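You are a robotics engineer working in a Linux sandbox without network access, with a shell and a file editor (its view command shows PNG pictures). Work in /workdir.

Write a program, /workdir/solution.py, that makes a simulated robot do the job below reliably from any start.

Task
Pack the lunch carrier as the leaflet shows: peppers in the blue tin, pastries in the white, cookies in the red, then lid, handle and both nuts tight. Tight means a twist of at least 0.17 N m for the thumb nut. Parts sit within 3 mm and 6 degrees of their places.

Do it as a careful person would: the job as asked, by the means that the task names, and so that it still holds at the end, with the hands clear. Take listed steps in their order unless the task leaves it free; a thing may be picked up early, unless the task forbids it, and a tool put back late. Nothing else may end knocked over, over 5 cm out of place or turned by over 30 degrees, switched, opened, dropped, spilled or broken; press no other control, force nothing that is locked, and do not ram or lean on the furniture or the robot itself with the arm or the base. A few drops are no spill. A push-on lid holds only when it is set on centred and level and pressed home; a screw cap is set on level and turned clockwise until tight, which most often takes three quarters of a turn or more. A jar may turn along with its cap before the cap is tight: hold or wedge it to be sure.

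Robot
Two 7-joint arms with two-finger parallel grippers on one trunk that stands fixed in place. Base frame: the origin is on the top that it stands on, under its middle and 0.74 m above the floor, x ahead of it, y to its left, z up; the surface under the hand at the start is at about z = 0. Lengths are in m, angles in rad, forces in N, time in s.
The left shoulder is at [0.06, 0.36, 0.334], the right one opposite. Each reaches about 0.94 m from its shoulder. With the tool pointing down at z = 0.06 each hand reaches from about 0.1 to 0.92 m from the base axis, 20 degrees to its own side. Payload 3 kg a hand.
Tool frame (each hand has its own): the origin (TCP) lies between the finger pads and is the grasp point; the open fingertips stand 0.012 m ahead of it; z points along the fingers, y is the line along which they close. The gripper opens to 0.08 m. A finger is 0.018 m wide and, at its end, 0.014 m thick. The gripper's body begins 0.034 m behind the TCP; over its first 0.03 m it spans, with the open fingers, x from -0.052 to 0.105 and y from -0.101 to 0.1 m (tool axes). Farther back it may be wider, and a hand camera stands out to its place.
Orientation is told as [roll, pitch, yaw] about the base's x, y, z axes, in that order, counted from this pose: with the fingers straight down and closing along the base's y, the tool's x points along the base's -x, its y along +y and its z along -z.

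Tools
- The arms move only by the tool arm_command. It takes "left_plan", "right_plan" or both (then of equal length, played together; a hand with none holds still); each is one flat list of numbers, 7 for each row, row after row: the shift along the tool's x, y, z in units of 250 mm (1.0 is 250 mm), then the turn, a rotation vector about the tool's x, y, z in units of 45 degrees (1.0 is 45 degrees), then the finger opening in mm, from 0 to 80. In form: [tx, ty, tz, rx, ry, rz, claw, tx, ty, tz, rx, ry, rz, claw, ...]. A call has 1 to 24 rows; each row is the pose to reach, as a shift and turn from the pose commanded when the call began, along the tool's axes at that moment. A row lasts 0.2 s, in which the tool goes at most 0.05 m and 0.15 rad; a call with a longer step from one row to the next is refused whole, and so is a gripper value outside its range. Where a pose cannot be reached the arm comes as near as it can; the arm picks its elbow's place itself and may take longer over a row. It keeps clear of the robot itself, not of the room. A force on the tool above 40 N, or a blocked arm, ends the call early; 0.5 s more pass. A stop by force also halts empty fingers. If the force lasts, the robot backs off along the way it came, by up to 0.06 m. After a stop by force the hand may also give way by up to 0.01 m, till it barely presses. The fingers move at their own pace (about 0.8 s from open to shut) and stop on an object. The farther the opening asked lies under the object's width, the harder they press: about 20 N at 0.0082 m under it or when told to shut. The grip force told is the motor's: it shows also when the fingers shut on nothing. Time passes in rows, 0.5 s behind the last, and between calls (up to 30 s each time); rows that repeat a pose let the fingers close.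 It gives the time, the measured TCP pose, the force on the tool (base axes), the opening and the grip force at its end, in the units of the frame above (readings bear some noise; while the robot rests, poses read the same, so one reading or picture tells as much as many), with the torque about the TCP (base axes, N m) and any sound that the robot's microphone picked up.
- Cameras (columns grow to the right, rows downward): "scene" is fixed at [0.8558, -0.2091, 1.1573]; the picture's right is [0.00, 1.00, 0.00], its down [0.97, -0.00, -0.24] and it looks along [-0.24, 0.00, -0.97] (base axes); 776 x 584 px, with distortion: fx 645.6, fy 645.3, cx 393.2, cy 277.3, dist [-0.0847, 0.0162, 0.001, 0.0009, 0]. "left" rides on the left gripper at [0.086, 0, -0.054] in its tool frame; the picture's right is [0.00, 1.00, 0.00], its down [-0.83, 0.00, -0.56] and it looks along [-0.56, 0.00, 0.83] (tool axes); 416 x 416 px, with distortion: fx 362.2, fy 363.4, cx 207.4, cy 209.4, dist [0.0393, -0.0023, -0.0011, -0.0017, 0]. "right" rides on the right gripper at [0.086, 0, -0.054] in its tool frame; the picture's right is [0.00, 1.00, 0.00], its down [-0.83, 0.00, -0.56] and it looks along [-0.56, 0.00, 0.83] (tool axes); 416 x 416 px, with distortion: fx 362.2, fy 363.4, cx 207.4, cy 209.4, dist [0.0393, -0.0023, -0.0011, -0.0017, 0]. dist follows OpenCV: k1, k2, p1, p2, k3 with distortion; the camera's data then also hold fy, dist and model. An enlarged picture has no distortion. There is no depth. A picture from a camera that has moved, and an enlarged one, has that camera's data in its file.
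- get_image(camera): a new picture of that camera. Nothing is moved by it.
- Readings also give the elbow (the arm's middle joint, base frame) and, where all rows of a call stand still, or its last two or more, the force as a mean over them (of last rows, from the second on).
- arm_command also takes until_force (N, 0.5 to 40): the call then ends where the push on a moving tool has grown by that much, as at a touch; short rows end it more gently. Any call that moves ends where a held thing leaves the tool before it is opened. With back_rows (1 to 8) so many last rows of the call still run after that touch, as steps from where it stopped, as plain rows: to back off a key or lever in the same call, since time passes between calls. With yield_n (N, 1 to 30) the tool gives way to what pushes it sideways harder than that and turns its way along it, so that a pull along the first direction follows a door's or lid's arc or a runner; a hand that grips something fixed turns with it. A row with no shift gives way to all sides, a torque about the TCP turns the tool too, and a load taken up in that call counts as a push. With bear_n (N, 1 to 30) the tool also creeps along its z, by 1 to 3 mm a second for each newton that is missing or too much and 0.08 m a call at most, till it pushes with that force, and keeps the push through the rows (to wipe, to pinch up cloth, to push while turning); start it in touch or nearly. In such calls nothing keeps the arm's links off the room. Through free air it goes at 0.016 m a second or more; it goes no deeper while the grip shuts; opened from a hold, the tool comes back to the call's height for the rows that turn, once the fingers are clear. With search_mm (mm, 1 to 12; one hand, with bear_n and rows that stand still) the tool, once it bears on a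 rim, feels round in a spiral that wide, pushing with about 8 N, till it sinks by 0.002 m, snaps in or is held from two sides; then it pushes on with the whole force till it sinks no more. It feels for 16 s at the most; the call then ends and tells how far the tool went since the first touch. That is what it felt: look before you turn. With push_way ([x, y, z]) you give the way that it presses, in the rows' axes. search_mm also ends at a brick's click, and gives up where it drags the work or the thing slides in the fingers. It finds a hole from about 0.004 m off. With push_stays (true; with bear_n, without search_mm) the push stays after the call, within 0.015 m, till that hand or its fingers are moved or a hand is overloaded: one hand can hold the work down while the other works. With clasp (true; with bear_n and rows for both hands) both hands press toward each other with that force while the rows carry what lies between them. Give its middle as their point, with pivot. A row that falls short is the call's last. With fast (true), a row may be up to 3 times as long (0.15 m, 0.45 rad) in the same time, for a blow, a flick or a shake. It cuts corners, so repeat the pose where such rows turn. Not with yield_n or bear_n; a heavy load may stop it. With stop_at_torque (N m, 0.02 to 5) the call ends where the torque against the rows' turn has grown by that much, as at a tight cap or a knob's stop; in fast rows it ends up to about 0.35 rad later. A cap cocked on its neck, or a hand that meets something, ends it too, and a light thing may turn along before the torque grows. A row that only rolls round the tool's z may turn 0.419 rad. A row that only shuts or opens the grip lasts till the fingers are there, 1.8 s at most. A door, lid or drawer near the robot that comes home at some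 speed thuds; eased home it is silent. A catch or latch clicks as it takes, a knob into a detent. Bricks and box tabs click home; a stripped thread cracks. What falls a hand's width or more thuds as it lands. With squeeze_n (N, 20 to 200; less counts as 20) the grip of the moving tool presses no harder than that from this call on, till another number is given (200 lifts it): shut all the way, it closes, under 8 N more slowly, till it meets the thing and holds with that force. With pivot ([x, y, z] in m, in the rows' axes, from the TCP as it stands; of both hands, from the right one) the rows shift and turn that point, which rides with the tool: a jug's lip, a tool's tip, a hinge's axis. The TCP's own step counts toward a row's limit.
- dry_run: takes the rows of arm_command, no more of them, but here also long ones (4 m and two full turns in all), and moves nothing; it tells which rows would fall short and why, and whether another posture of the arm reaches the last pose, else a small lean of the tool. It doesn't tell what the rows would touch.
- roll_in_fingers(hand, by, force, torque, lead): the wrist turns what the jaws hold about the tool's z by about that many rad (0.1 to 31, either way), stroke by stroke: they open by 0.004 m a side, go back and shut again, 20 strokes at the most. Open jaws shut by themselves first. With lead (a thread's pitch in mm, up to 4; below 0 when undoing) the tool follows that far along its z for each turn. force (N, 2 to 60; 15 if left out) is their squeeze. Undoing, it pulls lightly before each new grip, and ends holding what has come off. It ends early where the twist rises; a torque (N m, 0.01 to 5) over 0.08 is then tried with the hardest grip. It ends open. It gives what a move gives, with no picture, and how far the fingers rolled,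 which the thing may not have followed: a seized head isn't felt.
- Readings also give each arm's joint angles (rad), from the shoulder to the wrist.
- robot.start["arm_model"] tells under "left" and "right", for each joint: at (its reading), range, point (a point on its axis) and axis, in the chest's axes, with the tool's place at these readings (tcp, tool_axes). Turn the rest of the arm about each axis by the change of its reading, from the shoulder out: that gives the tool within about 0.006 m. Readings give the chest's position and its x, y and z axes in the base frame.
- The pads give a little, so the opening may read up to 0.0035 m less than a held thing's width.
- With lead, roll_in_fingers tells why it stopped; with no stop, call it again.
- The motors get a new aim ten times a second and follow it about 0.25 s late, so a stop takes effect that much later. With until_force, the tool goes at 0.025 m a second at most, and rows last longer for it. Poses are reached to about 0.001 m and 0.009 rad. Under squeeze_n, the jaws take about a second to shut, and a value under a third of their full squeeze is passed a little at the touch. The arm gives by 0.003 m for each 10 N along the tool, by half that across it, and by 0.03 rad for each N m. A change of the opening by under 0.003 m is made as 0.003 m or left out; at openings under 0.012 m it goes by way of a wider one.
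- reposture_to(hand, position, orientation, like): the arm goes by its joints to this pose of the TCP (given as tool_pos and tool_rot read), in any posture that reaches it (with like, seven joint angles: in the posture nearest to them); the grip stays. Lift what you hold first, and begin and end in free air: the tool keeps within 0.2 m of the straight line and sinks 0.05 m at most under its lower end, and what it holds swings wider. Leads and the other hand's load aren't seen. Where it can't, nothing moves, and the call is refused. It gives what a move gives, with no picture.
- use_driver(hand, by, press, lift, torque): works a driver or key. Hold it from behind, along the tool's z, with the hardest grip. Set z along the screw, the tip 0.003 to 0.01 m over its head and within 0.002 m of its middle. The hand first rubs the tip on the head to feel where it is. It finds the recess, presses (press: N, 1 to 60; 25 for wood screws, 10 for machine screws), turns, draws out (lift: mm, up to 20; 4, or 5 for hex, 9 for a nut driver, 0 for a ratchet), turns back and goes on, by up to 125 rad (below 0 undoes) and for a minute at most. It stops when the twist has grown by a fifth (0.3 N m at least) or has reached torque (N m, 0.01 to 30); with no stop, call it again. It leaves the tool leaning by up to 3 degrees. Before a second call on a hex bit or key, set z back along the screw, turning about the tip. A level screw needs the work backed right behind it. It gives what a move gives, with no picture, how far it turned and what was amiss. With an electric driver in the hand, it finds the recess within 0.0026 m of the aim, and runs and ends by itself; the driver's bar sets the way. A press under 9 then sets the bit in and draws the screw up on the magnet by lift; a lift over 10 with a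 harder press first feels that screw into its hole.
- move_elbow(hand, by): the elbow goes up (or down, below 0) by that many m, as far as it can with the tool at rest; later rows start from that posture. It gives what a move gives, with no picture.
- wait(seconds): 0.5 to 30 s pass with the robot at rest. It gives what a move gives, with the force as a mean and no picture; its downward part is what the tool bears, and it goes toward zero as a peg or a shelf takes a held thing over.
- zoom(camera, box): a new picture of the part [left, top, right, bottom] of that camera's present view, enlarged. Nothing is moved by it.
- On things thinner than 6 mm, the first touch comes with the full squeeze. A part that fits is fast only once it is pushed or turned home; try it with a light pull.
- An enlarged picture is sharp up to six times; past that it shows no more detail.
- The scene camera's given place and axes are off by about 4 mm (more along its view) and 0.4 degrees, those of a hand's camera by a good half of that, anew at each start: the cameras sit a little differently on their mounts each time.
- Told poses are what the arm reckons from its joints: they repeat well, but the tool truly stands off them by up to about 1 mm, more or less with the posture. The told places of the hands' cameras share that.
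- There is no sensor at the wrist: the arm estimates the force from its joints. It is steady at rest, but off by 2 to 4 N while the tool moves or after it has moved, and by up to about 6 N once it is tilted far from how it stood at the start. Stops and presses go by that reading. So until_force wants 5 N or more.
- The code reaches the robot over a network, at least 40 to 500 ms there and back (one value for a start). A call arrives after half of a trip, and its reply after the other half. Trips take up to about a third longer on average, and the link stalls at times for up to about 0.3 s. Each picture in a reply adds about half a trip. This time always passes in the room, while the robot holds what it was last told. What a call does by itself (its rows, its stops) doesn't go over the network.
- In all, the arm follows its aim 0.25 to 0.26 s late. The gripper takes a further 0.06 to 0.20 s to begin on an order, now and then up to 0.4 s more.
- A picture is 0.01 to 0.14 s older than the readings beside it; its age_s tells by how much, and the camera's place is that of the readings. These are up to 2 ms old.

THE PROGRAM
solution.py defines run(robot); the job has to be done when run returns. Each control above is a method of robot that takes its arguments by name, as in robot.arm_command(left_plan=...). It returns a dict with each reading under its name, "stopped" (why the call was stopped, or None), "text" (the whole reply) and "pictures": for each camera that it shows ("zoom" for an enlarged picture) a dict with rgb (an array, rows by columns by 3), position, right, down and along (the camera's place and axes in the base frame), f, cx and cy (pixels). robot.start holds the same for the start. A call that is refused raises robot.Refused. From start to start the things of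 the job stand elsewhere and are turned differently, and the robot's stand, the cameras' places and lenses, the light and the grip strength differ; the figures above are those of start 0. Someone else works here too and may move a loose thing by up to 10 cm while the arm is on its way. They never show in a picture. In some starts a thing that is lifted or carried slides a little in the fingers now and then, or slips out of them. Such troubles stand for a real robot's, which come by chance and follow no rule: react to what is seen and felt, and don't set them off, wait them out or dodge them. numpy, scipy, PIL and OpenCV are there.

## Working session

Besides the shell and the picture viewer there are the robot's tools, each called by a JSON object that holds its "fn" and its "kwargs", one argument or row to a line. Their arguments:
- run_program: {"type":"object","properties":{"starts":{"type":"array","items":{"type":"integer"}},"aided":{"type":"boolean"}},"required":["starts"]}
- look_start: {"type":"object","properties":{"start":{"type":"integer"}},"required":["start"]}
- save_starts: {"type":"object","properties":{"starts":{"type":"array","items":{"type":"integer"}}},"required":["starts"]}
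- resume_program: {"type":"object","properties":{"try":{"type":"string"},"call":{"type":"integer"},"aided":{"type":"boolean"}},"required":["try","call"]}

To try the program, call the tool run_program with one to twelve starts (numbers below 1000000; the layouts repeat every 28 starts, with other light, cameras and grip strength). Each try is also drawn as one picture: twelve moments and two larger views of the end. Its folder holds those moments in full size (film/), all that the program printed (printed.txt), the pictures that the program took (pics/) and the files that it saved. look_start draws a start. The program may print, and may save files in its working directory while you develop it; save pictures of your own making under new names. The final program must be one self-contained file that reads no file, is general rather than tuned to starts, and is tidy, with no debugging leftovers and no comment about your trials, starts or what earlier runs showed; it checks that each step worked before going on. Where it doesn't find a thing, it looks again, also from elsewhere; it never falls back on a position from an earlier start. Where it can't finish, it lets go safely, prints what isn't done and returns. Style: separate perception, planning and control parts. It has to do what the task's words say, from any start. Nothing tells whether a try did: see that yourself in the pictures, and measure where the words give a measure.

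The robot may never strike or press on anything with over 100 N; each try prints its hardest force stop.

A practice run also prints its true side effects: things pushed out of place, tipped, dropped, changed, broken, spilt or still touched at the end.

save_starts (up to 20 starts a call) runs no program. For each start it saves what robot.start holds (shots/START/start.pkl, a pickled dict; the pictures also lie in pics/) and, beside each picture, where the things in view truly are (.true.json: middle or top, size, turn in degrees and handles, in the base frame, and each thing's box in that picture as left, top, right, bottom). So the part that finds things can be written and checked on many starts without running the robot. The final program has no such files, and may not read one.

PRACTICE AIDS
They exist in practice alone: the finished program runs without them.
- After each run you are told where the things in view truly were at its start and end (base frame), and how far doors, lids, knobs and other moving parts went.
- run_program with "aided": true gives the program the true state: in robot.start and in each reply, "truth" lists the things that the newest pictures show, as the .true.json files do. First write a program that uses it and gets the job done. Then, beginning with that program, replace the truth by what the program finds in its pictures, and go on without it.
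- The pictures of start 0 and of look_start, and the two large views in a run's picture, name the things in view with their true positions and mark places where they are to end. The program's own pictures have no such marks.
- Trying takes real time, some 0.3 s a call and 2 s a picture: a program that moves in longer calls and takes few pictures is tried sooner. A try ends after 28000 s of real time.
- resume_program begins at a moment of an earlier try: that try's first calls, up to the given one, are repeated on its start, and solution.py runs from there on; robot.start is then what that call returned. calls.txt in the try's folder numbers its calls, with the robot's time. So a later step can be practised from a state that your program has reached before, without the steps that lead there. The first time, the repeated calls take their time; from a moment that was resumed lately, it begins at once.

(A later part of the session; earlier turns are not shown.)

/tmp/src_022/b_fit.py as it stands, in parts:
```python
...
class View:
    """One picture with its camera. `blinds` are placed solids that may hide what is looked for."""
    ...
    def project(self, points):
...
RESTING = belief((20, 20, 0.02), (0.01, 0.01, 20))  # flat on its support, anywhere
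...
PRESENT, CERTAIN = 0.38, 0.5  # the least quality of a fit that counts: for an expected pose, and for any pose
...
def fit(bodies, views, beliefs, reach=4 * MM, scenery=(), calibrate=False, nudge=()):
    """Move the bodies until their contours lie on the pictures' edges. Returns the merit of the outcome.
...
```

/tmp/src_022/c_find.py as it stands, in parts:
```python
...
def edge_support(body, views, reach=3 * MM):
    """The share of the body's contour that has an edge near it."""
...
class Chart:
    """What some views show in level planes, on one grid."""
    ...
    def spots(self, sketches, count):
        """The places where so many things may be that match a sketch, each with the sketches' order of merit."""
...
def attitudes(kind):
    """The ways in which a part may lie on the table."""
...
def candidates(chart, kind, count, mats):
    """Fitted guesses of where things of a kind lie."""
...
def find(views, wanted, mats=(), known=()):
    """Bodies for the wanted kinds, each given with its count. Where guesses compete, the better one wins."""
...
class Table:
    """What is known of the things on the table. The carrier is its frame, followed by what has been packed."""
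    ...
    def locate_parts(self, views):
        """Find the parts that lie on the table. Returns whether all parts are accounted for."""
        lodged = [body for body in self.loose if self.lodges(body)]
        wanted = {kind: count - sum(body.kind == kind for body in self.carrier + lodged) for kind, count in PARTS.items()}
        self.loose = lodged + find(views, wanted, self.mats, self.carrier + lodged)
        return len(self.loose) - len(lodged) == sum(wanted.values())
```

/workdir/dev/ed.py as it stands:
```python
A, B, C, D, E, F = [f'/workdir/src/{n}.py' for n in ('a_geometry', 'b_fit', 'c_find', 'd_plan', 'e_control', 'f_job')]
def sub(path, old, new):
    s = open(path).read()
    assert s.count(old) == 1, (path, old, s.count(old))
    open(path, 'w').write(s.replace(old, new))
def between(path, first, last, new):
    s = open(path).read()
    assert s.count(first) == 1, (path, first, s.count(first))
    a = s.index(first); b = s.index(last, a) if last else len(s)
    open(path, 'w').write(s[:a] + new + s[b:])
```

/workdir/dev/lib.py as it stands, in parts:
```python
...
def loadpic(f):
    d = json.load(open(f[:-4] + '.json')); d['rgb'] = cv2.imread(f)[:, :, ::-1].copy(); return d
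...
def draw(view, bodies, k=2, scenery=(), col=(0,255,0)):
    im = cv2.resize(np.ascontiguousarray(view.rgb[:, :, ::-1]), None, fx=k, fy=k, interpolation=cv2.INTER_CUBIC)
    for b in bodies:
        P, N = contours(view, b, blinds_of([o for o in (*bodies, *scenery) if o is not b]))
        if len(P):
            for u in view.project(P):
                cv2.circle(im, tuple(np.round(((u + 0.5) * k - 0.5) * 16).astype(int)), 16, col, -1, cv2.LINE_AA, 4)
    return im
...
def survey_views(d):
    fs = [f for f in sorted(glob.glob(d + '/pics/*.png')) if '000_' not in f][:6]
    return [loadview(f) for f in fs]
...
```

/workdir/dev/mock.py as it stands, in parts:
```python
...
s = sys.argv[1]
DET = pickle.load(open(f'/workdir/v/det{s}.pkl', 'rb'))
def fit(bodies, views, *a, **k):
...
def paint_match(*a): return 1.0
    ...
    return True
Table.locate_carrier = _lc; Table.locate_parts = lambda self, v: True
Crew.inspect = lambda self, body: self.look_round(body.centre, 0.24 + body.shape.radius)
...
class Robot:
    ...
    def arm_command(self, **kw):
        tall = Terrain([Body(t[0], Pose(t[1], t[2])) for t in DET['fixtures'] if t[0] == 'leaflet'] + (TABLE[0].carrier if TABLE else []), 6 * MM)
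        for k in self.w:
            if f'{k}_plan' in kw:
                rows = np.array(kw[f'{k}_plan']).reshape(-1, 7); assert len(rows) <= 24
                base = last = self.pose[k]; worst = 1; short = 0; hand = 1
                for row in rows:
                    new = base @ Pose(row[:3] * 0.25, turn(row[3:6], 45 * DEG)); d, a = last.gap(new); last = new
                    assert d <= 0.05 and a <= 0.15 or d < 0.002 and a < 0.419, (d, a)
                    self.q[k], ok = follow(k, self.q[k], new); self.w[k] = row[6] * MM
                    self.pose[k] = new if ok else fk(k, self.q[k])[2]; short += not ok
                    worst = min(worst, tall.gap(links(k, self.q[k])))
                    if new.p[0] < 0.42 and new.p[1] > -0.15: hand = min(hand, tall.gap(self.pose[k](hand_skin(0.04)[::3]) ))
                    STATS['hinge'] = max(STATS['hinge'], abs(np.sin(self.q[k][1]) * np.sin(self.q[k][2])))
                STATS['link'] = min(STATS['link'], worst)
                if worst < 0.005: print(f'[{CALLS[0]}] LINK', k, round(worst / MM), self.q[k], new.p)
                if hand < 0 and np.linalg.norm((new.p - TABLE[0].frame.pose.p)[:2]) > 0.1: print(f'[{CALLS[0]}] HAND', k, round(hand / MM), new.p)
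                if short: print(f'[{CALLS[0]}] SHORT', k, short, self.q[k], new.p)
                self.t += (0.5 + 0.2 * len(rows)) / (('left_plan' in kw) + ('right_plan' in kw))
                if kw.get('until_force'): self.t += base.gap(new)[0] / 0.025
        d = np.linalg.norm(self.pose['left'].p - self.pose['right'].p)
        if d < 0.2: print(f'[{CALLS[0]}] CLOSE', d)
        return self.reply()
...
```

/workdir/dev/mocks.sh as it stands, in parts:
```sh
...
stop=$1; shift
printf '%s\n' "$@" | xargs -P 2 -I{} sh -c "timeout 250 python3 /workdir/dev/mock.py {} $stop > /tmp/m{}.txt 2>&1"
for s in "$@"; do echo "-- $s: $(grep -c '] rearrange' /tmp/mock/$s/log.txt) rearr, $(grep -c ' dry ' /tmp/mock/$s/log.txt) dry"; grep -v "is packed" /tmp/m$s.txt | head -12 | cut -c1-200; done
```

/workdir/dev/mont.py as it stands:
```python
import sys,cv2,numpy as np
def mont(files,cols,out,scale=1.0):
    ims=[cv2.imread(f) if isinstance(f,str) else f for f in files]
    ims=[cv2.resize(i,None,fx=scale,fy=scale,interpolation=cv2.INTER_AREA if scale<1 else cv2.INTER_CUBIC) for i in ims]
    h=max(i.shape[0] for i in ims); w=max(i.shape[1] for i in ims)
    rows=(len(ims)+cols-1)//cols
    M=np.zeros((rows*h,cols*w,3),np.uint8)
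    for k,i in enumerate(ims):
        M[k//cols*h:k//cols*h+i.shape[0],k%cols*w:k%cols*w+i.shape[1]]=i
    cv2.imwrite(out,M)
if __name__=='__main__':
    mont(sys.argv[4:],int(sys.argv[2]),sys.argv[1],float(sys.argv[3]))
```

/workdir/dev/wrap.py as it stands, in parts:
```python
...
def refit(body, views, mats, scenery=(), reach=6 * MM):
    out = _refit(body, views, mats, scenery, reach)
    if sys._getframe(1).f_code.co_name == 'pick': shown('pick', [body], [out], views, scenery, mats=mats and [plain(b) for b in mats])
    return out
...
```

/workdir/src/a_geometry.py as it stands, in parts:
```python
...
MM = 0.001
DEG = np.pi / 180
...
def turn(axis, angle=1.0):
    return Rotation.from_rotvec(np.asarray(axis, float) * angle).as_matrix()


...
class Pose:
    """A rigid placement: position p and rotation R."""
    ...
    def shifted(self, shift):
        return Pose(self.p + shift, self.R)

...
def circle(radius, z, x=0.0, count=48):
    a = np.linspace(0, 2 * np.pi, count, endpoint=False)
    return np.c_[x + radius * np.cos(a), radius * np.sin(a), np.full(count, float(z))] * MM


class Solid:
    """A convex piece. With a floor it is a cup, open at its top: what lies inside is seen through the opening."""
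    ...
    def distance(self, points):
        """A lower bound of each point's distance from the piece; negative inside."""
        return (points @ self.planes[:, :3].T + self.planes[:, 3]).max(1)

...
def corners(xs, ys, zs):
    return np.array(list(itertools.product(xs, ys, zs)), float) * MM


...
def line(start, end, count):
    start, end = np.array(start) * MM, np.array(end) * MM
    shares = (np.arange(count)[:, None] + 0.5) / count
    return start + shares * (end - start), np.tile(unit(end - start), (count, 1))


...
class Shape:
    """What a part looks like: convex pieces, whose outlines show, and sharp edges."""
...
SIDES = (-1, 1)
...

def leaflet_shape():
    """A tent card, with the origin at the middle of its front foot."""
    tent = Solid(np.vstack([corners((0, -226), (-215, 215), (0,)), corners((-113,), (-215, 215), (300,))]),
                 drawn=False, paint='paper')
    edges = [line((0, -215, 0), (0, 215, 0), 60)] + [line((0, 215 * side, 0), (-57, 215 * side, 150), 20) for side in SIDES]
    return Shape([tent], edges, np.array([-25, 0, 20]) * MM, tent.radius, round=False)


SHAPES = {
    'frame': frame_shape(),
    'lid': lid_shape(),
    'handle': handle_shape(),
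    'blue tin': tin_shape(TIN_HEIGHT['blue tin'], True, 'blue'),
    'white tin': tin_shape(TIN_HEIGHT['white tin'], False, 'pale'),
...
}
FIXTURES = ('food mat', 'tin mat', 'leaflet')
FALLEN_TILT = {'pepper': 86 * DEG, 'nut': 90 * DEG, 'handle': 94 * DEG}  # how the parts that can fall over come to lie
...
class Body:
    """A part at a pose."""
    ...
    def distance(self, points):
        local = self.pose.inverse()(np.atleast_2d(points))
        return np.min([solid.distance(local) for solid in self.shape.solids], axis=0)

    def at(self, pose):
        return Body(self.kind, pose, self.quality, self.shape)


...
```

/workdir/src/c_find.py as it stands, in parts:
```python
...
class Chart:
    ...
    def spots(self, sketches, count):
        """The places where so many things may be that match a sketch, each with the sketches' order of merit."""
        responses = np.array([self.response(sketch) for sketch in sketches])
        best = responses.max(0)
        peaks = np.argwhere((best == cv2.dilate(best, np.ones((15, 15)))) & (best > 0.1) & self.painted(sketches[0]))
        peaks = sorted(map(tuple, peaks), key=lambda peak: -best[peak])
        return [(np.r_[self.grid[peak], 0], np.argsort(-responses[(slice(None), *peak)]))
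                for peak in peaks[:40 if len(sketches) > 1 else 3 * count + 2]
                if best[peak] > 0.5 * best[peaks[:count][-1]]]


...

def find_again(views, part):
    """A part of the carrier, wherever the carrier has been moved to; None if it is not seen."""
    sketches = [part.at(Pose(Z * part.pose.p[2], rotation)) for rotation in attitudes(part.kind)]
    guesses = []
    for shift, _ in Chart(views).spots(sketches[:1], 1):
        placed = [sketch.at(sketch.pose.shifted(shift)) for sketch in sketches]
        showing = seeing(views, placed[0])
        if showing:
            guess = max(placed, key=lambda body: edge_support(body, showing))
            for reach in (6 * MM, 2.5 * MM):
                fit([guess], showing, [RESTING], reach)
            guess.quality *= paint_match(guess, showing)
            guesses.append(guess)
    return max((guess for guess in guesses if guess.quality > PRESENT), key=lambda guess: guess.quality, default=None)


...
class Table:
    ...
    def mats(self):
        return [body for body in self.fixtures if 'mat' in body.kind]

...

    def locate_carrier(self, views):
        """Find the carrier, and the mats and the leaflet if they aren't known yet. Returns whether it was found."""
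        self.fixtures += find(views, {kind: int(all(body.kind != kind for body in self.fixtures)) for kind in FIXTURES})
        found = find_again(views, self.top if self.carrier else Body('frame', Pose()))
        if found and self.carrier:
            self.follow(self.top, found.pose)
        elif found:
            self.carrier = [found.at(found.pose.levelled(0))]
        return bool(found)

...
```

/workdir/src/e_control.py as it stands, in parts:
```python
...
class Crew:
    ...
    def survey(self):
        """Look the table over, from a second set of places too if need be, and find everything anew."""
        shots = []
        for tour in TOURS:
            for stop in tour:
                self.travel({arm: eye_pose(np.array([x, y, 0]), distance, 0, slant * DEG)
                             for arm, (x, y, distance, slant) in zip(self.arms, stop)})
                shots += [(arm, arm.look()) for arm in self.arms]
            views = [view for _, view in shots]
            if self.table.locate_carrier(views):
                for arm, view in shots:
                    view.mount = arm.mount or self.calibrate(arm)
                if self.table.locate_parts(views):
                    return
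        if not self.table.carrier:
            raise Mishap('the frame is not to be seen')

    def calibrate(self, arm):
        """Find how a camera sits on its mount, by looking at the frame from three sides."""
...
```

View /workdir/v/m.png

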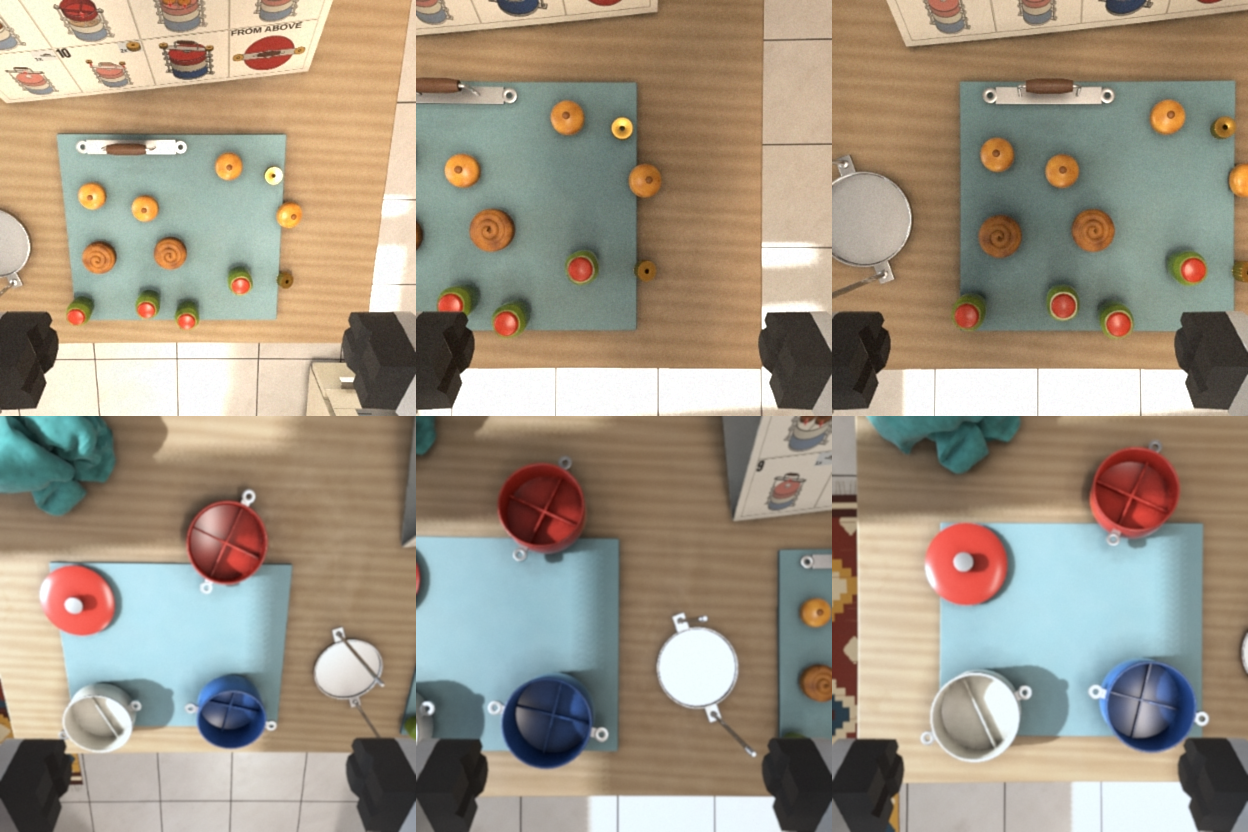

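```bash
cd /workdir && ls runs | tr '\n' ' '; cat > /tmp/t8.py <<'EOF'
import sys; sys.path.insert(0,'/workdir/dev')
from lib import *
for d in sys.argv[1:]:
    V=survey_views(d)
    if len(V)<6: continue
    chart=Chart(V)
    mats=find(V,{'food mat':1,'tin mat':1})
    out=[]
    for b in sorted(candidates(chart,'leaflet',1,()),key=lambda b:-b.quality):
        gap=min(m.distance(b.skin).min() for m in mats) if mats else 9
        out.append(f'({b.pose.p[0]/MM:.0f},{b.pose.p[1]/MM:.0f}) y{b.pose.yaw/DEG:.0f} q{b.quality:.2f} p{paint_match(b,V):.2f} gap{gap/MM:.0f}')
    print(d[5:],[f'{m.kind[0]}{m.quality:.2f}' for m in mats],' | '.join(out[:3]),flush=True)
EOF
export OMP_NUM_THREADS=1; ls -d runs/013_start* runs/02[245]_start* | xargs -P2 -n8 python3 /tmp/t8.py
```

```text
003_start22 004_start0 005_start0 006_start0 007_start0 008_start0 008_start10 008_start2 008_start22 008_start4 008_start8 009_start0 009_start10 009_start2 009_start4 009_start8 010_start0 010_start10 010_start4 010_start8 011_start0 011_start10 011_start2 011_start8 012_start12 012_start16 012_start2 012_start8 013_start0 013_start1 013_start10 013_start11 013_start12 013_start14 013_start15 013_start18 013_start22 013_start25 013_start27 013_start8 014_start10 014_start20 014_start25 014_start26 015_start10 015_start20 016_start10 017_start10 018_start0 018_start10 018_start20 018_start26 019_start10 020_start26 021_start10 022_start0 022_start10 022_start13 022_start22 023_start22 024_start11 024_start12 024_start14 024_start15 024_start16 024_start2 024_start3 024_start4 024_start5 024_start6 024_start7 024_start9 025_start11 025_start13 025_start14 025_start22 013_start22 ['f0.83', 't0.65'] (318,100) y-1 q0.74 p1.00 gap39 | (320,190) y-1 q0.64 p1.00 gap38 | (320,225) y-1 q0.61 p1.00 gap38
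013_start0 ['f0.78', 't0.60'] (325,96) y-4 q0.71 p1.00 gap28 | (330,176) y-4 q0.64 p1.00 gap29 | (333,221) y-4 q0.60 p0.95 gap29
013_start25 ['f0.77', 't0.60'] (314,87) y7 q0.65 p1.00 gap32 | (309,149) y7 q0.64 p1.00 gap33 | (324,11) y7 q0.38 p0.86 gap32
013_start1 ['f0.80', 't0.65'] (335,75) y3 q0.62 p1.00 gap25 | (332,161) y3 q0.58 p1.00 gap25 | (342,-41) y3 q0.35 p1.00 gap19
013_start27 ['f0.83', 't0.64'] (347,-674) y0 q0.61 p0.88 gap1 | (317,24) y5 q0.58 p0.95 gap41 | (346,-577) y0 q0.45 p0.84 gap1
013_start10 ['f0.76', 't0.57'] (320,177) y-3 q0.72 p1.00 gap36 | (324,252) y-3 q0.71 p1.00 gap36 | (326,288) y-3 q0.71 p1.00 gap36
013_start11 ['f0.80', 't0.67'] (668,-496) y-2 q0.43 p0.77 gap-0 | (667,-517) y-2 q0.38 p0.60 gap-0 | (296,16) y3 q0.26 p0.89 gap63
013_start8 ['f0.74', 't0.53'] (315,103) y-2 q0.74 p1.00 gap45 | (316,124) y-2 q0.69 p1.00 gap45 | (319,195) y-2 q0.64 p1.00 gap45
013_start12 ['f0.79', 't0.59'] (672,-386) y0 q0.24 p0.52 gap0 | (305,19) y5 q0.21 p0.71 gap51 | (723,318) y-2 q0.18 p0.26 gap-0
022_start0 ['f0.78', 't0.59'] (325,96) y-4 q0.71 p1.00 gap28 | (318,-13) y-4 q0.70 p1.00 gap35 | (320,26) y-4 q0.67 p0.95 gap32
013_start14 ['f0.81', 't0.78'] (377,-572) y6 q0.41 p0.63 gap2 | (289,-50) y-0 q0.27 p0.91 gap73 | (677,-510) y6 q0.25 p0.48 gap0
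022_start10 ['f0.76', 't0.57'] (320,178) y-3 q0.62 p1.00 gap36 | (324,251) y-3 q0.62 p1.00 gap36 | (313,55) y-3 q0.56 p1.00 gap43
013_start15 ['f0.75', 't0.62'] (317,71) y-0 q0.70 p1.00 gap57 | (319,161) y-0 q0.62 p1.00 gap56 | (319,195) y-0 q0.58 p1.00 gap56
022_start13 ['f0.75', 't0.62'] (302,77) y6 q0.54 p1.00 gap45 | (353,-618) y0 q0.50 p1.00 gap0 | (293,173) y6 q0.49 p1.00 gap50
022_start22 ['f0.85', 't0.65'] (318,99) y-1 q0.68 p1.00 gap39 | (321,293) y-1 q0.56 p1.00 gap39 | (320,224) y-1 q0.56 p0.79 gap38
013_start18 ['f0.84', 't0.63'] (312,90) y6 q0.54 p1.00 gap38 | (351,-368) y4 q0.51 p1.00 gap1 | (357,-463) y4 q0.46 p1.00 gap1
024_start11 ['f0.81', 't0.67'] (290,80) y3 q0.77 p1.00 gap65 | (297,-31) y3 q0.43 p1.00 gap64 | (667,-514) y-3 q0.38 p0.71 gap-0
024_start5 ['f0.78', 't0.65'] (305,-19) y-9 q0.56 p1.00 gap34 | (331,134) y-9 q0.55 p1.00 gap20 | (300,-50) y-9 q0.54 p1.00 gap39
024_start6 ['f0.76', 't0.71'] (317,101) y-2 q0.66 p1.00 gap43 | (321,194) y-2 q0.54 p1.00 gap44 | (307,-62) y-3 q0.26 p0.82 gap51
024_start12 ['f0.80', 't0.58'] (304,93) y5 q0.67 p1.00 gap47 | (296,184) y5 q0.53 p1.00 gap53 | (293,218) y5 q0.51 p0.98 gap56
024_start14 ['f0.82', 't0.78'] (298,63) y-1 q0.73 p1.00 gap71 | (297,-9) y-1 q0.69 p0.79 gap72 | (300,189) y-1 q0.49 p0.71 gap70
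024_start7 ['f0.68', 't0.66'] (297,75) y10 q0.69 p1.00 gap42 | (368,97) y-0 q0.43 p1.00 gap3 | (368,123) y-0 q0.41 p1.00 gap3
024_start15 ['f0.77', 't0.63'] (318,62) y-0 q0.73 p1.00 gap56 | (318,144) y-0 q0.52 p1.00 gap56 | (318,193) y0 q0.50 p0.76 gap57
024_start9 ['f0.77', 't0.63'] (316,93) y-0 q0.67 p1.00 gap49 | (317,184) y-0 q0.52 p1.00 gap49 | (317,201) y-0 q0.50 p1.00 gap49
024_start16 ['f0.84', 't0.73'] (343,133) y-3 q0.73 p1.00 gap21 | (347,201) y-3 q0.62 p1.00 gap21 | (339,48) y-3 q0.51 p0.95 gap22
025_start11 ['f0.81', 't0.67'] (290,80) y3 q0.75 p1.00 gap65 | (297,-31) y3 q0.44 p1.00 gap64 | (667,-516) y-2 q0.37 p0.60 gap-0
024_start2 ['f0.79', 't0.67'] (311,54) y-9 q0.77 p1.00 gap23 | (299,-28) y-9 q0.60 p1.00 gap36 | (295,-52) y-9 q0.59 p1.00 gap40
025_start13 ['f0.75', 't0.62'] (353,-658) y0 q0.55 p1.00 gap0 | (302,78) y6 q0.54 p1.00 gap45 | (290,201) y6 q0.50 p1.00 gap53
024_start3 ['f0.73', 't0.69'] (309,88) y-2 q0.69 p1.00 gap51 | (308,56) y-2 q0.67 p1.00 gap53 | (306,10) y-2 q0.66 p0.95 gap54
025_start14 ['f0.81', 't0.78'] (298,63) y-1 q0.74 p1.00 gap71 | (297,-9) y-1 q0.69 p0.79 gap72 | (299,154) y-1 q0.53 p1.00 gap70
025_start22 ['f0.84', 't0.65'] (318,100) y-1 q0.68 p1.00 gap39 | (320,224) y-1 q0.56 p0.79 gap38 | (320,207) y-1 q0.53 p1.00 gap39
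024_start4 ['f0.73', 't0.66'] (298,63) y-1 q0.74 p1.00 gap69 | (299,155) y-1 q0.53 p1.00 gap68 | (295,-43) y-1 q0.42 p1.00 gap71
```

```bash
cd /workdir && cat > /tmp/t9.py <<'EOF'
import sys; sys.path.insert(0,'/workdir/dev')
from lib import *
ims=[]
for d in sys.argv[1:]:
    V=survey_views(d)
    chart=Chart(V)
    mats=find(V,{'food mat':1,'tin mat':1})
    c=[b for b in sorted(candidates(chart,'leaflet',1,()),key=lambda b:-b.quality) if min(m.distance(b.skin).min() for m in mats)>0.01]
    S=View(loadpic(d+'/pics/000_scene.png'))
    ims+= [draw(V[0],c[:1],1),draw(V[3],c[:1],1),draw(V[4],c[:1],1),cv2.resize(draw(S,c[:1],1)[:416,300:716],(416,416))]
mont(ims,4,'v/m.png',1)
EOF
python3 /tmp/t9.py runs/024_start5 runs/022_start10 runs/024_start16
```

```text
(no output)
```

View /workdir/v/m.png

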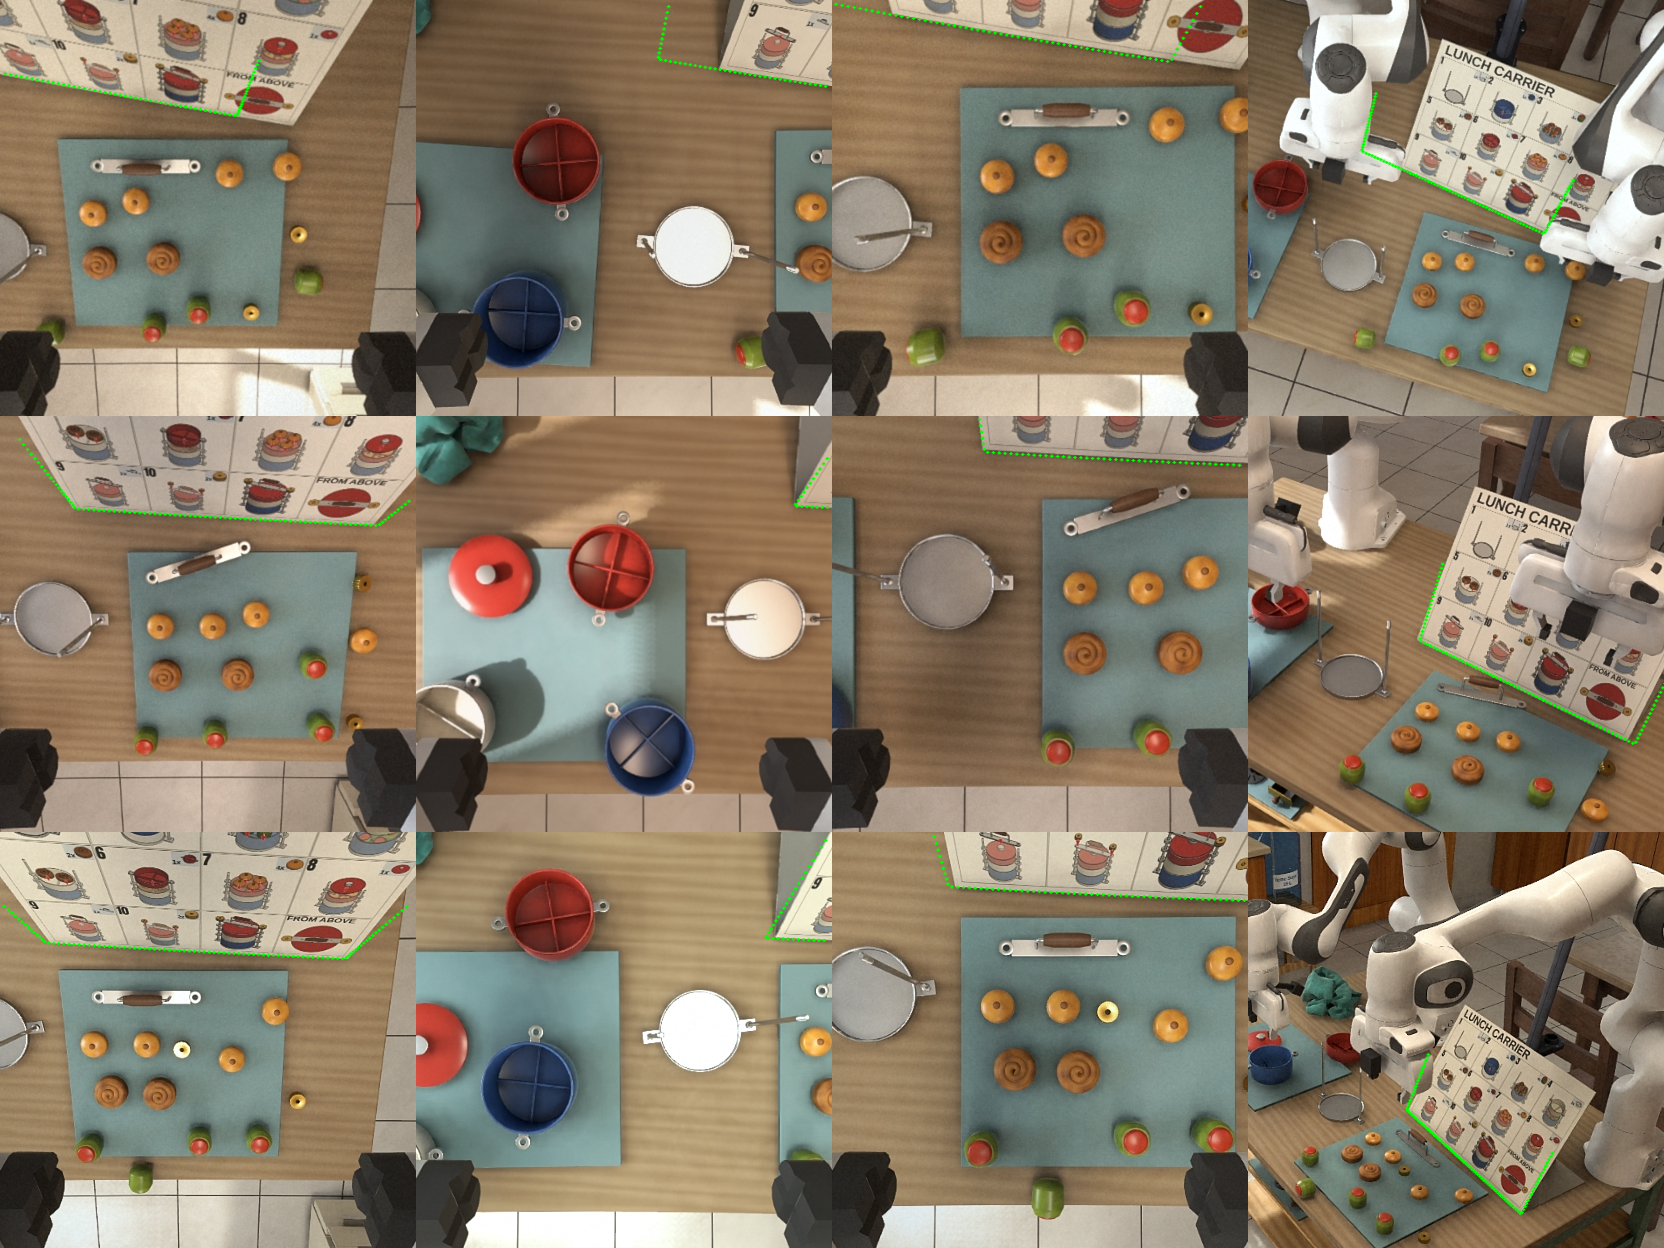

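```bash
cd /workdir && cat > /tmp/e1.py <<'EOF'
import sys; sys.path.insert(0,'/workdir/dev')
from ed import *
sub(C, '''def find_again(views, part):''', '''def find_leaflet(views, mats):
    """The leaflet, or None. Its foot is a straight edge that no mat accounts for; slid along that, its ends are found."""
    def merit(guess):
        clear = all(mat.distance(guess.skin).min() > 8 * MM for mat in mats)
        return clear and edge_support(guess, views) * paint_match(guess, views)

    sketches = [Body('leaflet', Pose(R=rotation)) for rotation in attitudes('leaflet')]
    guesses = [Body('leaflet', sketches[order[0]].pose.shifted(shift)) for shift, order in Chart(views).spots(sketches, 2)]
    if not any(map(merit, guesses)):
        return None
    foot = refit(max(guesses, key=merit), views, ())
    slid = [foot.at(foot.pose @ Pose(Y * shift)) for shift in np.arange(-0.3, 0.3, 4 * MM)]
    found = refit(max(slid, key=merit), views, ())
    return found if found.quality > PRESENT else None


def find_again(views, part):''')
sub(C, "for peak in peaks[:40 if len(sketches) > 1 else 3 * count + 2]", "for peak in peaks[:40 * count if len(sketches) > 1 else 3 * count + 2]")
EOF
python3 /tmp/e1.py; cat > /tmp/t8.py <<'EOF'
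import sys; sys.path.insert(0,'/workdir/dev')
from lib import *
for d in sys.argv[1:]:
    V=survey_views(d)
    if len(V)<6: continue
    mats=find(V,{'food mat':1,'tin mat':1}); t0=time.process_time()
    b=find_leaflet(V,mats); t1=time.process_time()
    if not b: print(d,'none'); continue
    S=np.arange(-0.3,0.3,0.004); sc=np.array([edge_support(g,V)*paint_match(g,V) for g in (b.at(b.pose@Pose(Y*s)) for s in S)])
    far=np.abs(S)>0.02
    print(d[5:],f'({b.pose.p[0]/MM:.0f},{b.pose.p[1]/MM:.0f}) y{b.pose.yaw/DEG:.0f} q{b.quality:.2f} best {sc[~far].max():.2f} other {sc[far].max():.2f} at {S[far][sc[far].argmax()]/MM:.0f} mat y {mats[0].pose.p[1]/MM if mats[0].kind[0]=="f" else mats[1].pose.p[1]/MM:.0f} cpu {t1-t0:.1f}',flush=True)
EOF
export OMP_NUM_THREADS=1; ls -d runs/013_start* runs/02[245]_start* | xargs -P2 -n8 python3 /tmp/t8.py | sort -t t -k3 -V
```

```text
022_start0 (323,99) y-4 q0.76 best 0.78 other 0.68 at 20 mat y 101 cpu 3.0
013_start0 (323,99) y-4 q0.77 best 0.79 other 0.73 at 20 mat y 101 cpu 3.2
013_start1 (334,77) y3 q0.73 best 0.75 other 0.69 at 36 mat y 99 cpu 2.7
024_start2 (312,58) y-9 q0.80 best 0.81 other 0.70 at 20 mat y 104 cpu 3.2
024_start3 (309,93) y-2 q0.75 best 0.77 other 0.68 at 20 mat y 98 cpu 3.0
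024_start4 (297,78) y-1 q0.75 best 0.76 other 0.70 at 40 mat y 97 cpu 3.0
024_start5 (317,62) y-9 q0.80 best 0.83 other 0.71 at 20 mat y 101 cpu 3.1
024_start6 (316,115) y-3 q0.70 best 0.73 other 0.67 at -24 mat y 95 cpu 3.0
024_start7 (296,78) y10 q0.74 best 0.78 other 0.69 at 48 mat y 101 cpu 2.8
013_start8 (314,112) y-2 q0.69 best 0.71 other 0.66 at -24 mat y 98 cpu 2.9
024_start9 (316,96) y-0 q0.72 best 0.74 other 0.66 at 20 mat y 100 cpu 3.0
022_start10 (318,175) y-3 q0.72 best 0.73 other 0.70 at 44 mat y 198 cpu 3.4
013_start10 (318,175) y-3 q0.75 best 0.78 other 0.76 at 52 mat y 198 cpu 3.0
025_start11 (288,85) y3 q0.77 best 0.80 other 0.70 at 48 mat y 98 cpu 3.0
024_start11 (288,85) y3 q0.77 best 0.81 other 0.71 at 20 mat y 98 cpu 2.9
013_start11 (290,84) y3 q0.79 best 0.80 other 0.68 at 20 mat y 98 cpu 2.9
024_start12 (301,106) y5 q0.72 best 0.74 other 0.66 at 44 mat y 100 cpu 3.2
013_start12 (302,96) y5 q0.67 best 0.72 other 0.65 at 20 mat y 101 cpu 3.0
022_start13 (300,81) y6 q0.68 best 0.70 other 0.65 at 148 mat y 98 cpu 2.8
025_start13 (300,82) y6 q0.68 best 0.70 other 0.66 at 148 mat y 99 cpu 2.9
025_start14 (296,66) y-1 q0.74 best 0.76 other 0.67 at 24 mat y 101 cpu 3.8
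024_start14 (296,67) y-1 q0.72 best 0.74 other 0.66 at 24 mat y 101 cpu 3.0
013_start14 (297,67) y-1 q0.62 best 0.66 other 0.60 at 160 mat y 101 cpu 2.8
024_start15 (316,71) y-0 q0.76 best 0.78 other 0.69 at 20 mat y 102 cpu 3.1
013_start15 (316,71) y-0 q0.77 best 0.80 other 0.72 at 20 mat y 102 cpu 3.1
024_start16 (343,142) y-3 q0.70 best 0.72 other 0.68 at 48 mat y 100 cpu 2.8
013_start18 (312,87) y6 q0.67 best 0.73 other 0.69 at 20 mat y 100 cpu 2.5
022_start22 (317,103) y-1 q0.72 best 0.73 other 0.67 at 20 mat y 101 cpu 3.2
025_start22 (317,103) y-1 q0.73 best 0.74 other 0.67 at 20 mat y 101 cpu 3.3
013_start22 (317,104) y-1 q0.73 best 0.75 other 0.70 at 88 mat y 101 cpu 3.3
013_start25 (313,95) y7 q0.70 best 0.72 other 0.67 at 44 mat y 101 cpu 2.5
013_start27 (310,93) y5 q0.72 best 0.74 other 0.68 at 20 mat y 103 cpu 2.4
```

```bash
cd /workdir && cat > /tmp/t8.py <<'EOF'
import sys; sys.path.insert(0,'/workdir/dev')
from lib import *
for d in sys.argv[1:]:
    V=survey_views(d)
    mats=find(V,{'food mat':1,'tin mat':1})
    b=find_leaflet(V,mats)
    res=[]
    for w in range(203,218,2):
      for lean in (47,52,57,62,67):
        base=SHAPES['leaflet']
        edges=[line((0,-w,0),(0,w,0),30)]+[line((0,w*s,0),(-lean,w*s,150),30) for s in SIDES]
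        tent = Solid(np.vstack([corners((0, -4*lean), (-w, w), (0,)), corners((-2*lean,), (-w, w), (300,))]),drawn=False, paint='paper')
        sh=Shape([tent],edges,base.centre,base.radius,round=False)
        gs=[Body('leaflet',b.pose@Pose(Y*s),0,sh) for s in np.arange(-0.016,0.017,0.002)]
        g=max(gs,key=lambda g:edge_support(g,V,1.5*MM))
        fit([g],V,[RESTING],2.5*MM)
        res.append((round(g.quality,2),w,lean,int(g.pose.p[1]/MM)))
    print(d[5:],sorted(res)[::-1][:4],flush=True)
EOF
export OMP_NUM_THREADS=1; ls -d runs/024_start{2,4,5,7,12,16} runs/022_start1{0,3} | xargs -P2 -n4 python3 /tmp/t8.py
```

```text
022_start10 [(np.float64(0.7), 211, 67, 171), (np.float64(0.68), 209, 67, 171), (np.float64(0.67), 213, 67, 172), (np.float64(0.66), 211, 62, 171)]
024_start2 [(np.float64(0.75), 213, 67, 59), (np.float64(0.74), 213, 62, 58), (np.float64(0.74), 211, 67, 59), (np.float64(0.73), 215, 67, 58)]
024_start4 [(np.float64(0.71), 209, 67, 71), (np.float64(0.7), 211, 67, 71), (np.float64(0.7), 209, 62, 71), (np.float64(0.69), 209, 57, 71)]
022_start13 [(np.float64(0.67), 211, 67, 78), (np.float64(0.66), 209, 67, 77), (np.float64(0.65), 213, 67, 78), (np.float64(0.63), 211, 62, 77)]
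024_start12 [(np.float64(0.7), 211, 67, 98), (np.float64(0.7), 209, 67, 98), (np.float64(0.65), 211, 62, 99), (np.float64(0.65), 203, 67, 91)]
024_start5 [(np.float64(0.76), 213, 67, 62), (np.float64(0.76), 211, 67, 62), (np.float64(0.74), 213, 62, 62), (np.float64(0.74), 211, 62, 62)]
024_start16 [(np.float64(0.67), 211, 67, 137), (np.float64(0.67), 209, 67, 137), (np.float64(0.64), 213, 67, 138), (np.float64(0.64), 211, 62, 137)]
024_start7 [(np.float64(0.72), 213, 67, 76), (np.float64(0.71), 211, 67, 76), (np.float64(0.7), 215, 67, 77), (np.float64(0.69), 213, 62, 76)]
```

```bash
cd /workdir && sed -i 's/range(203,218,2)/(208,210,212)/; s/(47,52,57,62,67)/(64,68,72,76,80,84,88,92)/; s/round(g.quality,2)/round(float(g.quality),2)/' /tmp/t8.py; export OMP_NUM_THREADS=1; ls -d runs/024_start{2,4,5,7,12,16} runs/022_start1{0,3} | xargs -P2 -n4 python3 /tmp/t8.py
```

```text
022_start10 [(0.84, 212, 84, 172), (0.83, 212, 80, 172), (0.81, 212, 88, 172), (0.79, 210, 80, 172)]
024_start2 [(0.85, 212, 88, 60), (0.85, 212, 84, 60), (0.83, 212, 92, 61), (0.83, 212, 80, 60)]
022_start13 [(0.76, 208, 88, 82), (0.76, 208, 84, 81), (0.75, 208, 92, 82), (0.74, 210, 80, 79)]
024_start4 [(0.83, 208, 88, 74), (0.82, 208, 92, 74), (0.81, 210, 92, 73), (0.81, 210, 88, 73)]
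024_start12 [(0.84, 212, 88, 100), (0.83, 212, 84, 100), (0.83, 210, 84, 99), (0.83, 210, 80, 99)]
024_start5 [(0.85, 212, 88, 64), (0.84, 212, 92, 64), (0.84, 212, 84, 63), (0.83, 212, 80, 63)]
024_start16 [(0.85, 212, 84, 139), (0.82, 212, 88, 139), (0.81, 212, 80, 138), (0.81, 210, 80, 138)]
024_start7 [(0.8, 212, 88, 78), (0.8, 212, 84, 78), (0.8, 212, 80, 77), (0.79, 212, 92, 79)]
```

```bash
cd /workdir && cat > /tmp/t9.py <<'EOF'
import sys; sys.path.insert(0,'/workdir/dev')
from lib import *
ims=[]
for d,(x,y,yaw) in zip(sys.argv[1:],[(317,64,-9.4),(318,172,-3.1),(343,139,-2.9)]):
    S=View(loadpic(d+'/pics/000_scene.png'))
    P=Pose((x*MM,y*MM,0),turn(Z,yaw*DEG))
    im=cv2.resize(np.ascontiguousarray(S.rgb[:,:,::-1]),None,fx=2,fy=2,interpolation=cv2.INTER_CUBIC)
    for L,col in ((0,(0,255,0)),(297,(0,255,0)),(330,(255,0,0)),(360,(0,0,255))):
        pts=P(line((-L*0.5,-210,L*0.866),(-L*0.5,210,L*0.866),40)[0])
        for u in S.project(pts): cv2.circle(im,tuple((u*2).astype(int)),2,col,-1)
    for s in SIDES:
        for u in S.project(P(line((0,210*s,0),(-297,210*s,0),30)[0])): cv2.circle(im,tuple((u*2).astype(int)),2,(255,255,0),-1)
    c=(S.project(P([-0.1,0,0.12]))[0]*2).astype(int)
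    im=cv2.copyMakeBorder(im,400,400,400,400,cv2.BORDER_CONSTANT)
    ims.append(im[c[1]+100:c[1]+700,c[0]+100:c[0]+700])
mont(ims,3,'v/m.png',0.9)
EOF
python3 /tmp/t9.py runs/024_start5 runs/022_start10 runs/024_start16
```

```text
(no output)
```

View /workdir/v/m.png

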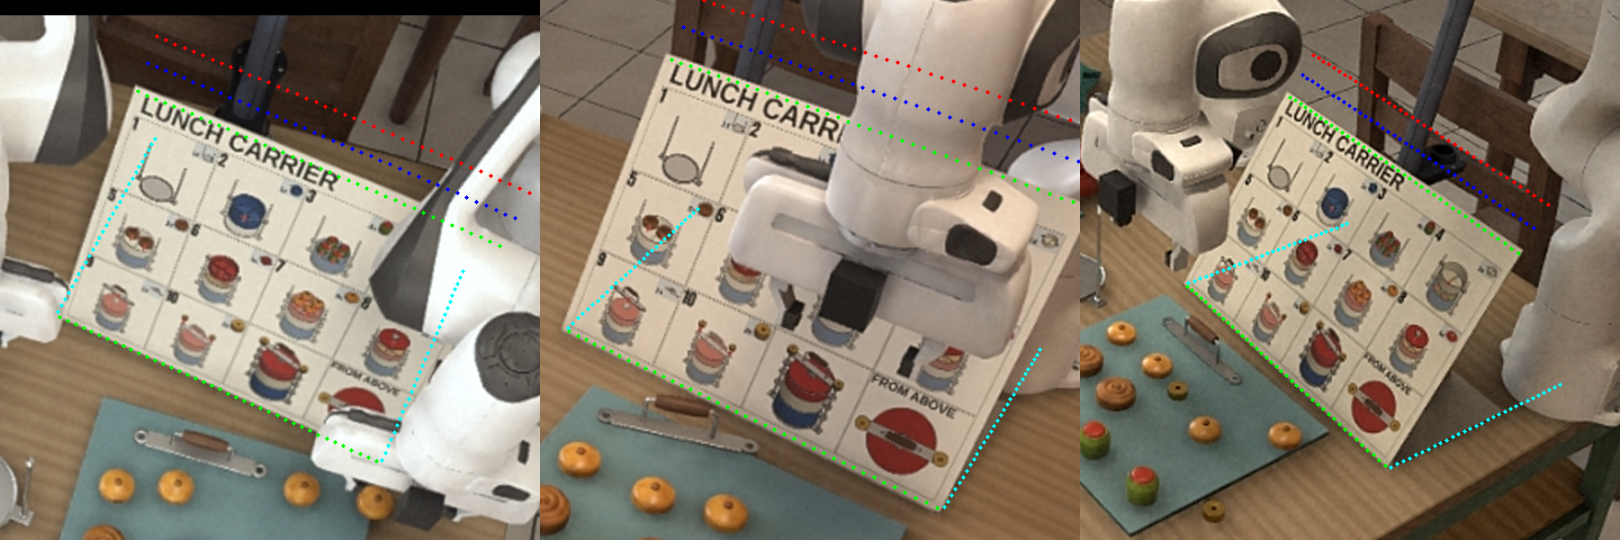

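```bash
cd /workdir && cat > /tmp/e1.py <<'EOF'
import sys; sys.path.insert(0,'/workdir/dev')
from ed import *
between(A, 'def leaflet_shape():', 'SHAPES = {', '''def leaflet_shape():
    """A sheet that leans back on its stand, with the origin at the middle of its foot."""
    stand = Solid(np.vstack([corners((0, -200), (-211, 211), (0,)), corners((-150,), (-211, 211), (260,))]),
                  drawn=False, paint='paper')
    edges = [line((0, -211, 0), (0, 211, 0), 50)] + [line((0, 211 * side, 0), (-86, 211 * side, 150), 25) for side in SIDES]
    return Shape([stand], edges, np.array([-25, 0, 20]) * MM, stand.radius, round=False)


''')
sub(A, "FIXTURES = ('food mat', 'tin mat', 'leaflet')", "MATS = ('food mat', 'tin mat')\nFIXTURES = (*MATS, 'leaflet')")
sub(C, "if 'mat' in body.kind]", "if body.kind in MATS]")
sub(C, '''        """Find the carrier, and the mats and the leaflet if they aren't known yet. Returns whether it was found."""
        self.fixtures += find(views, {kind: int(all(body.kind != kind for body in self.fixtures)) for kind in FIXTURES})
''', '''        """Find the carrier. Returns whether it was found."""
''')
sub(C, '''    def locate_carrier(self, views):''', '''    def locate_fixtures(self, views):
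        """Find the mats and the leaflet, unless they are known. Returns whether all of them are."""
        if len(self.fixtures) < len(FIXTURES):
            self.fixtures = find(views, dict.fromkeys(MATS, 1))
            self.fixtures += filter(None, [find_leaflet(views, self.mats)])
        return len(self.fixtures) == len(FIXTURES)

    def locate_carrier(self, views):''')
sub(E, '''            if self.table.locate_carrier(views):
                for arm, view in shots:
                    view.mount = arm.mount or self.calibrate(arm)
                if self.table.locate_parts(views):
                    return
''', '''            furnished = self.table.locate_fixtures(views)
            if self.table.locate_carrier(views):
                for arm, view in shots:
                    view.mount = arm.mount or self.calibrate(arm)
                if self.table.locate_parts(views) and furnished:
                    return
''')
sub('/workdir/dev/mock.py', "Table.locate_carrier = _lc;", "Table.locate_fixtures = lambda self, v: True; Table.locate_carrier = _lc;")
EOF
python3 /tmp/e1.py; cat > /tmp/t8.py <<'EOF'
import sys; sys.path.insert(0,'/workdir/dev')
from lib import *
for d in sys.argv[1:]:
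    V=survey_views(d)
    if len(V)<6: continue
    mats=find(V,{'food mat':1,'tin mat':1}); t0=time.process_time()
    b=find_leaflet(V,mats); t1=time.process_time()
    if not b: print(d,'none'); continue
    S=np.arange(-0.3,0.3,0.004); sc=np.array([edge_support(g,V)*paint_match(g,V) for g in (b.at(b.pose@Pose(Y*s)) for s in S)])
    far=np.abs(S)>0.02
    s=int(d.split('start')[1]); f=f'/workdir/v/det{s}.pkl'
    if os.path.exists(f) and '013' not in d:
        D=pickle.load(open(f,'rb')); D['fixtures']=[t for t in D['fixtures'] if t[0]!='leaflet']+[('leaflet',b.pose.p,b.pose.R)]; pickle.dump(D,open(f,'wb'))
    print(d[5:],f'({b.pose.p[0]/MM:.0f},{b.pose.p[1]/MM:.0f}) y{b.pose.yaw/DEG:.0f} q{b.quality:.2f} best {sc[~far].max():.2f} other {sc[far].max():.2f} at {S[far][sc[far].argmax()]/MM:.0f}',flush=True)
EOF
export OMP_NUM_THREADS=1; ls -d runs/013_start* runs/02[245]_start* runs/018_start2* | xargs -P2 -n8 python3 /tmp/t8.py | sort -t t -k3 -V
```

```text
022_start0 (323,103) y-4 q0.86 best 0.88 other 0.65 at -28
013_start0 (323,103) y-4 q0.88 best 0.88 other 0.70 at 104
013_start1 (335,75) y3 q0.86 best 0.87 other 0.69 at 40
024_start2 (312,61) y-9 q0.86 best 0.88 other 0.66 at 20
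024_start3 (309,97) y-2 q0.88 best 0.88 other 0.64 at -28
024_start4 (297,73) y-1 q0.83 best 0.85 other 0.68 at 20
024_start5 (318,64) y-9 q0.87 best 0.89 other 0.65 at 20
024_start6 (317,111) y-2 q0.81 best 0.83 other 0.62 at 112
024_start7 (296,78) y10 q0.82 best 0.85 other 0.68 at 40
013_start8 (315,113) y-2 q0.83 best 0.83 other 0.66 at -32
024_start9 (316,100) y-0 q0.84 best 0.86 other 0.62 at 40
013_start10 (318,173) y-3 q0.80 best 0.84 other 0.76 at 44
022_start10 (318,174) y-3 q0.78 best 0.80 other 0.68 at 36
024_start11 (288,86) y3 q0.84 best 0.86 other 0.68 at 40
025_start11 (288,86) y3 q0.84 best 0.87 other 0.68 at 40
013_start11 (290,87) y3 q0.87 best 0.87 other 0.69 at 40
024_start12 (301,100) y5 q0.86 best 0.87 other 0.66 at 40
013_start12 (302,100) y5 q0.81 best 0.83 other 0.62 at 40
022_start13 (300,82) y6 q0.76 best 0.77 other 0.66 at 140
025_start13 (300,83) y6 q0.75 best 0.76 other 0.65 at 140
013_start14 (295,70) y-1 q0.78 best 0.84 other 0.62 at 40
024_start14 (296,70) y-1 q0.82 best 0.83 other 0.64 at 40
025_start14 (296,70) y-1 q0.84 best 0.84 other 0.65 at 40
013_start15 (316,75) y-0 q0.88 best 0.88 other 0.71 at 40
024_start15 (316,75) y-0 q0.89 best 0.89 other 0.65 at 40
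024_start16 (344,139) y-3 q0.84 best 0.87 other 0.66 at 44
013_start18 (312,90) y6 q0.73 best 0.78 other 0.68 at 40
018_start20 (298,67) y5 q0.84 best 0.84 other 0.71 at 40
022_start22 (317,107) y-1 q0.84 best 0.86 other 0.63 at 44
025_start22 (317,107) y-1 q0.85 best 0.86 other 0.63 at 44
013_start22 (317,109) y-1 q0.84 best 0.85 other 0.68 at -28
013_start25 (314,92) y7 q0.81 best 0.82 other 0.66 at 44
018_start26 (343,75) y2 q0.80 best 0.82 other 0.60 at 40
013_start27 (309,98) y5 q0.81 best 0.83 other 0.66 at 40
```

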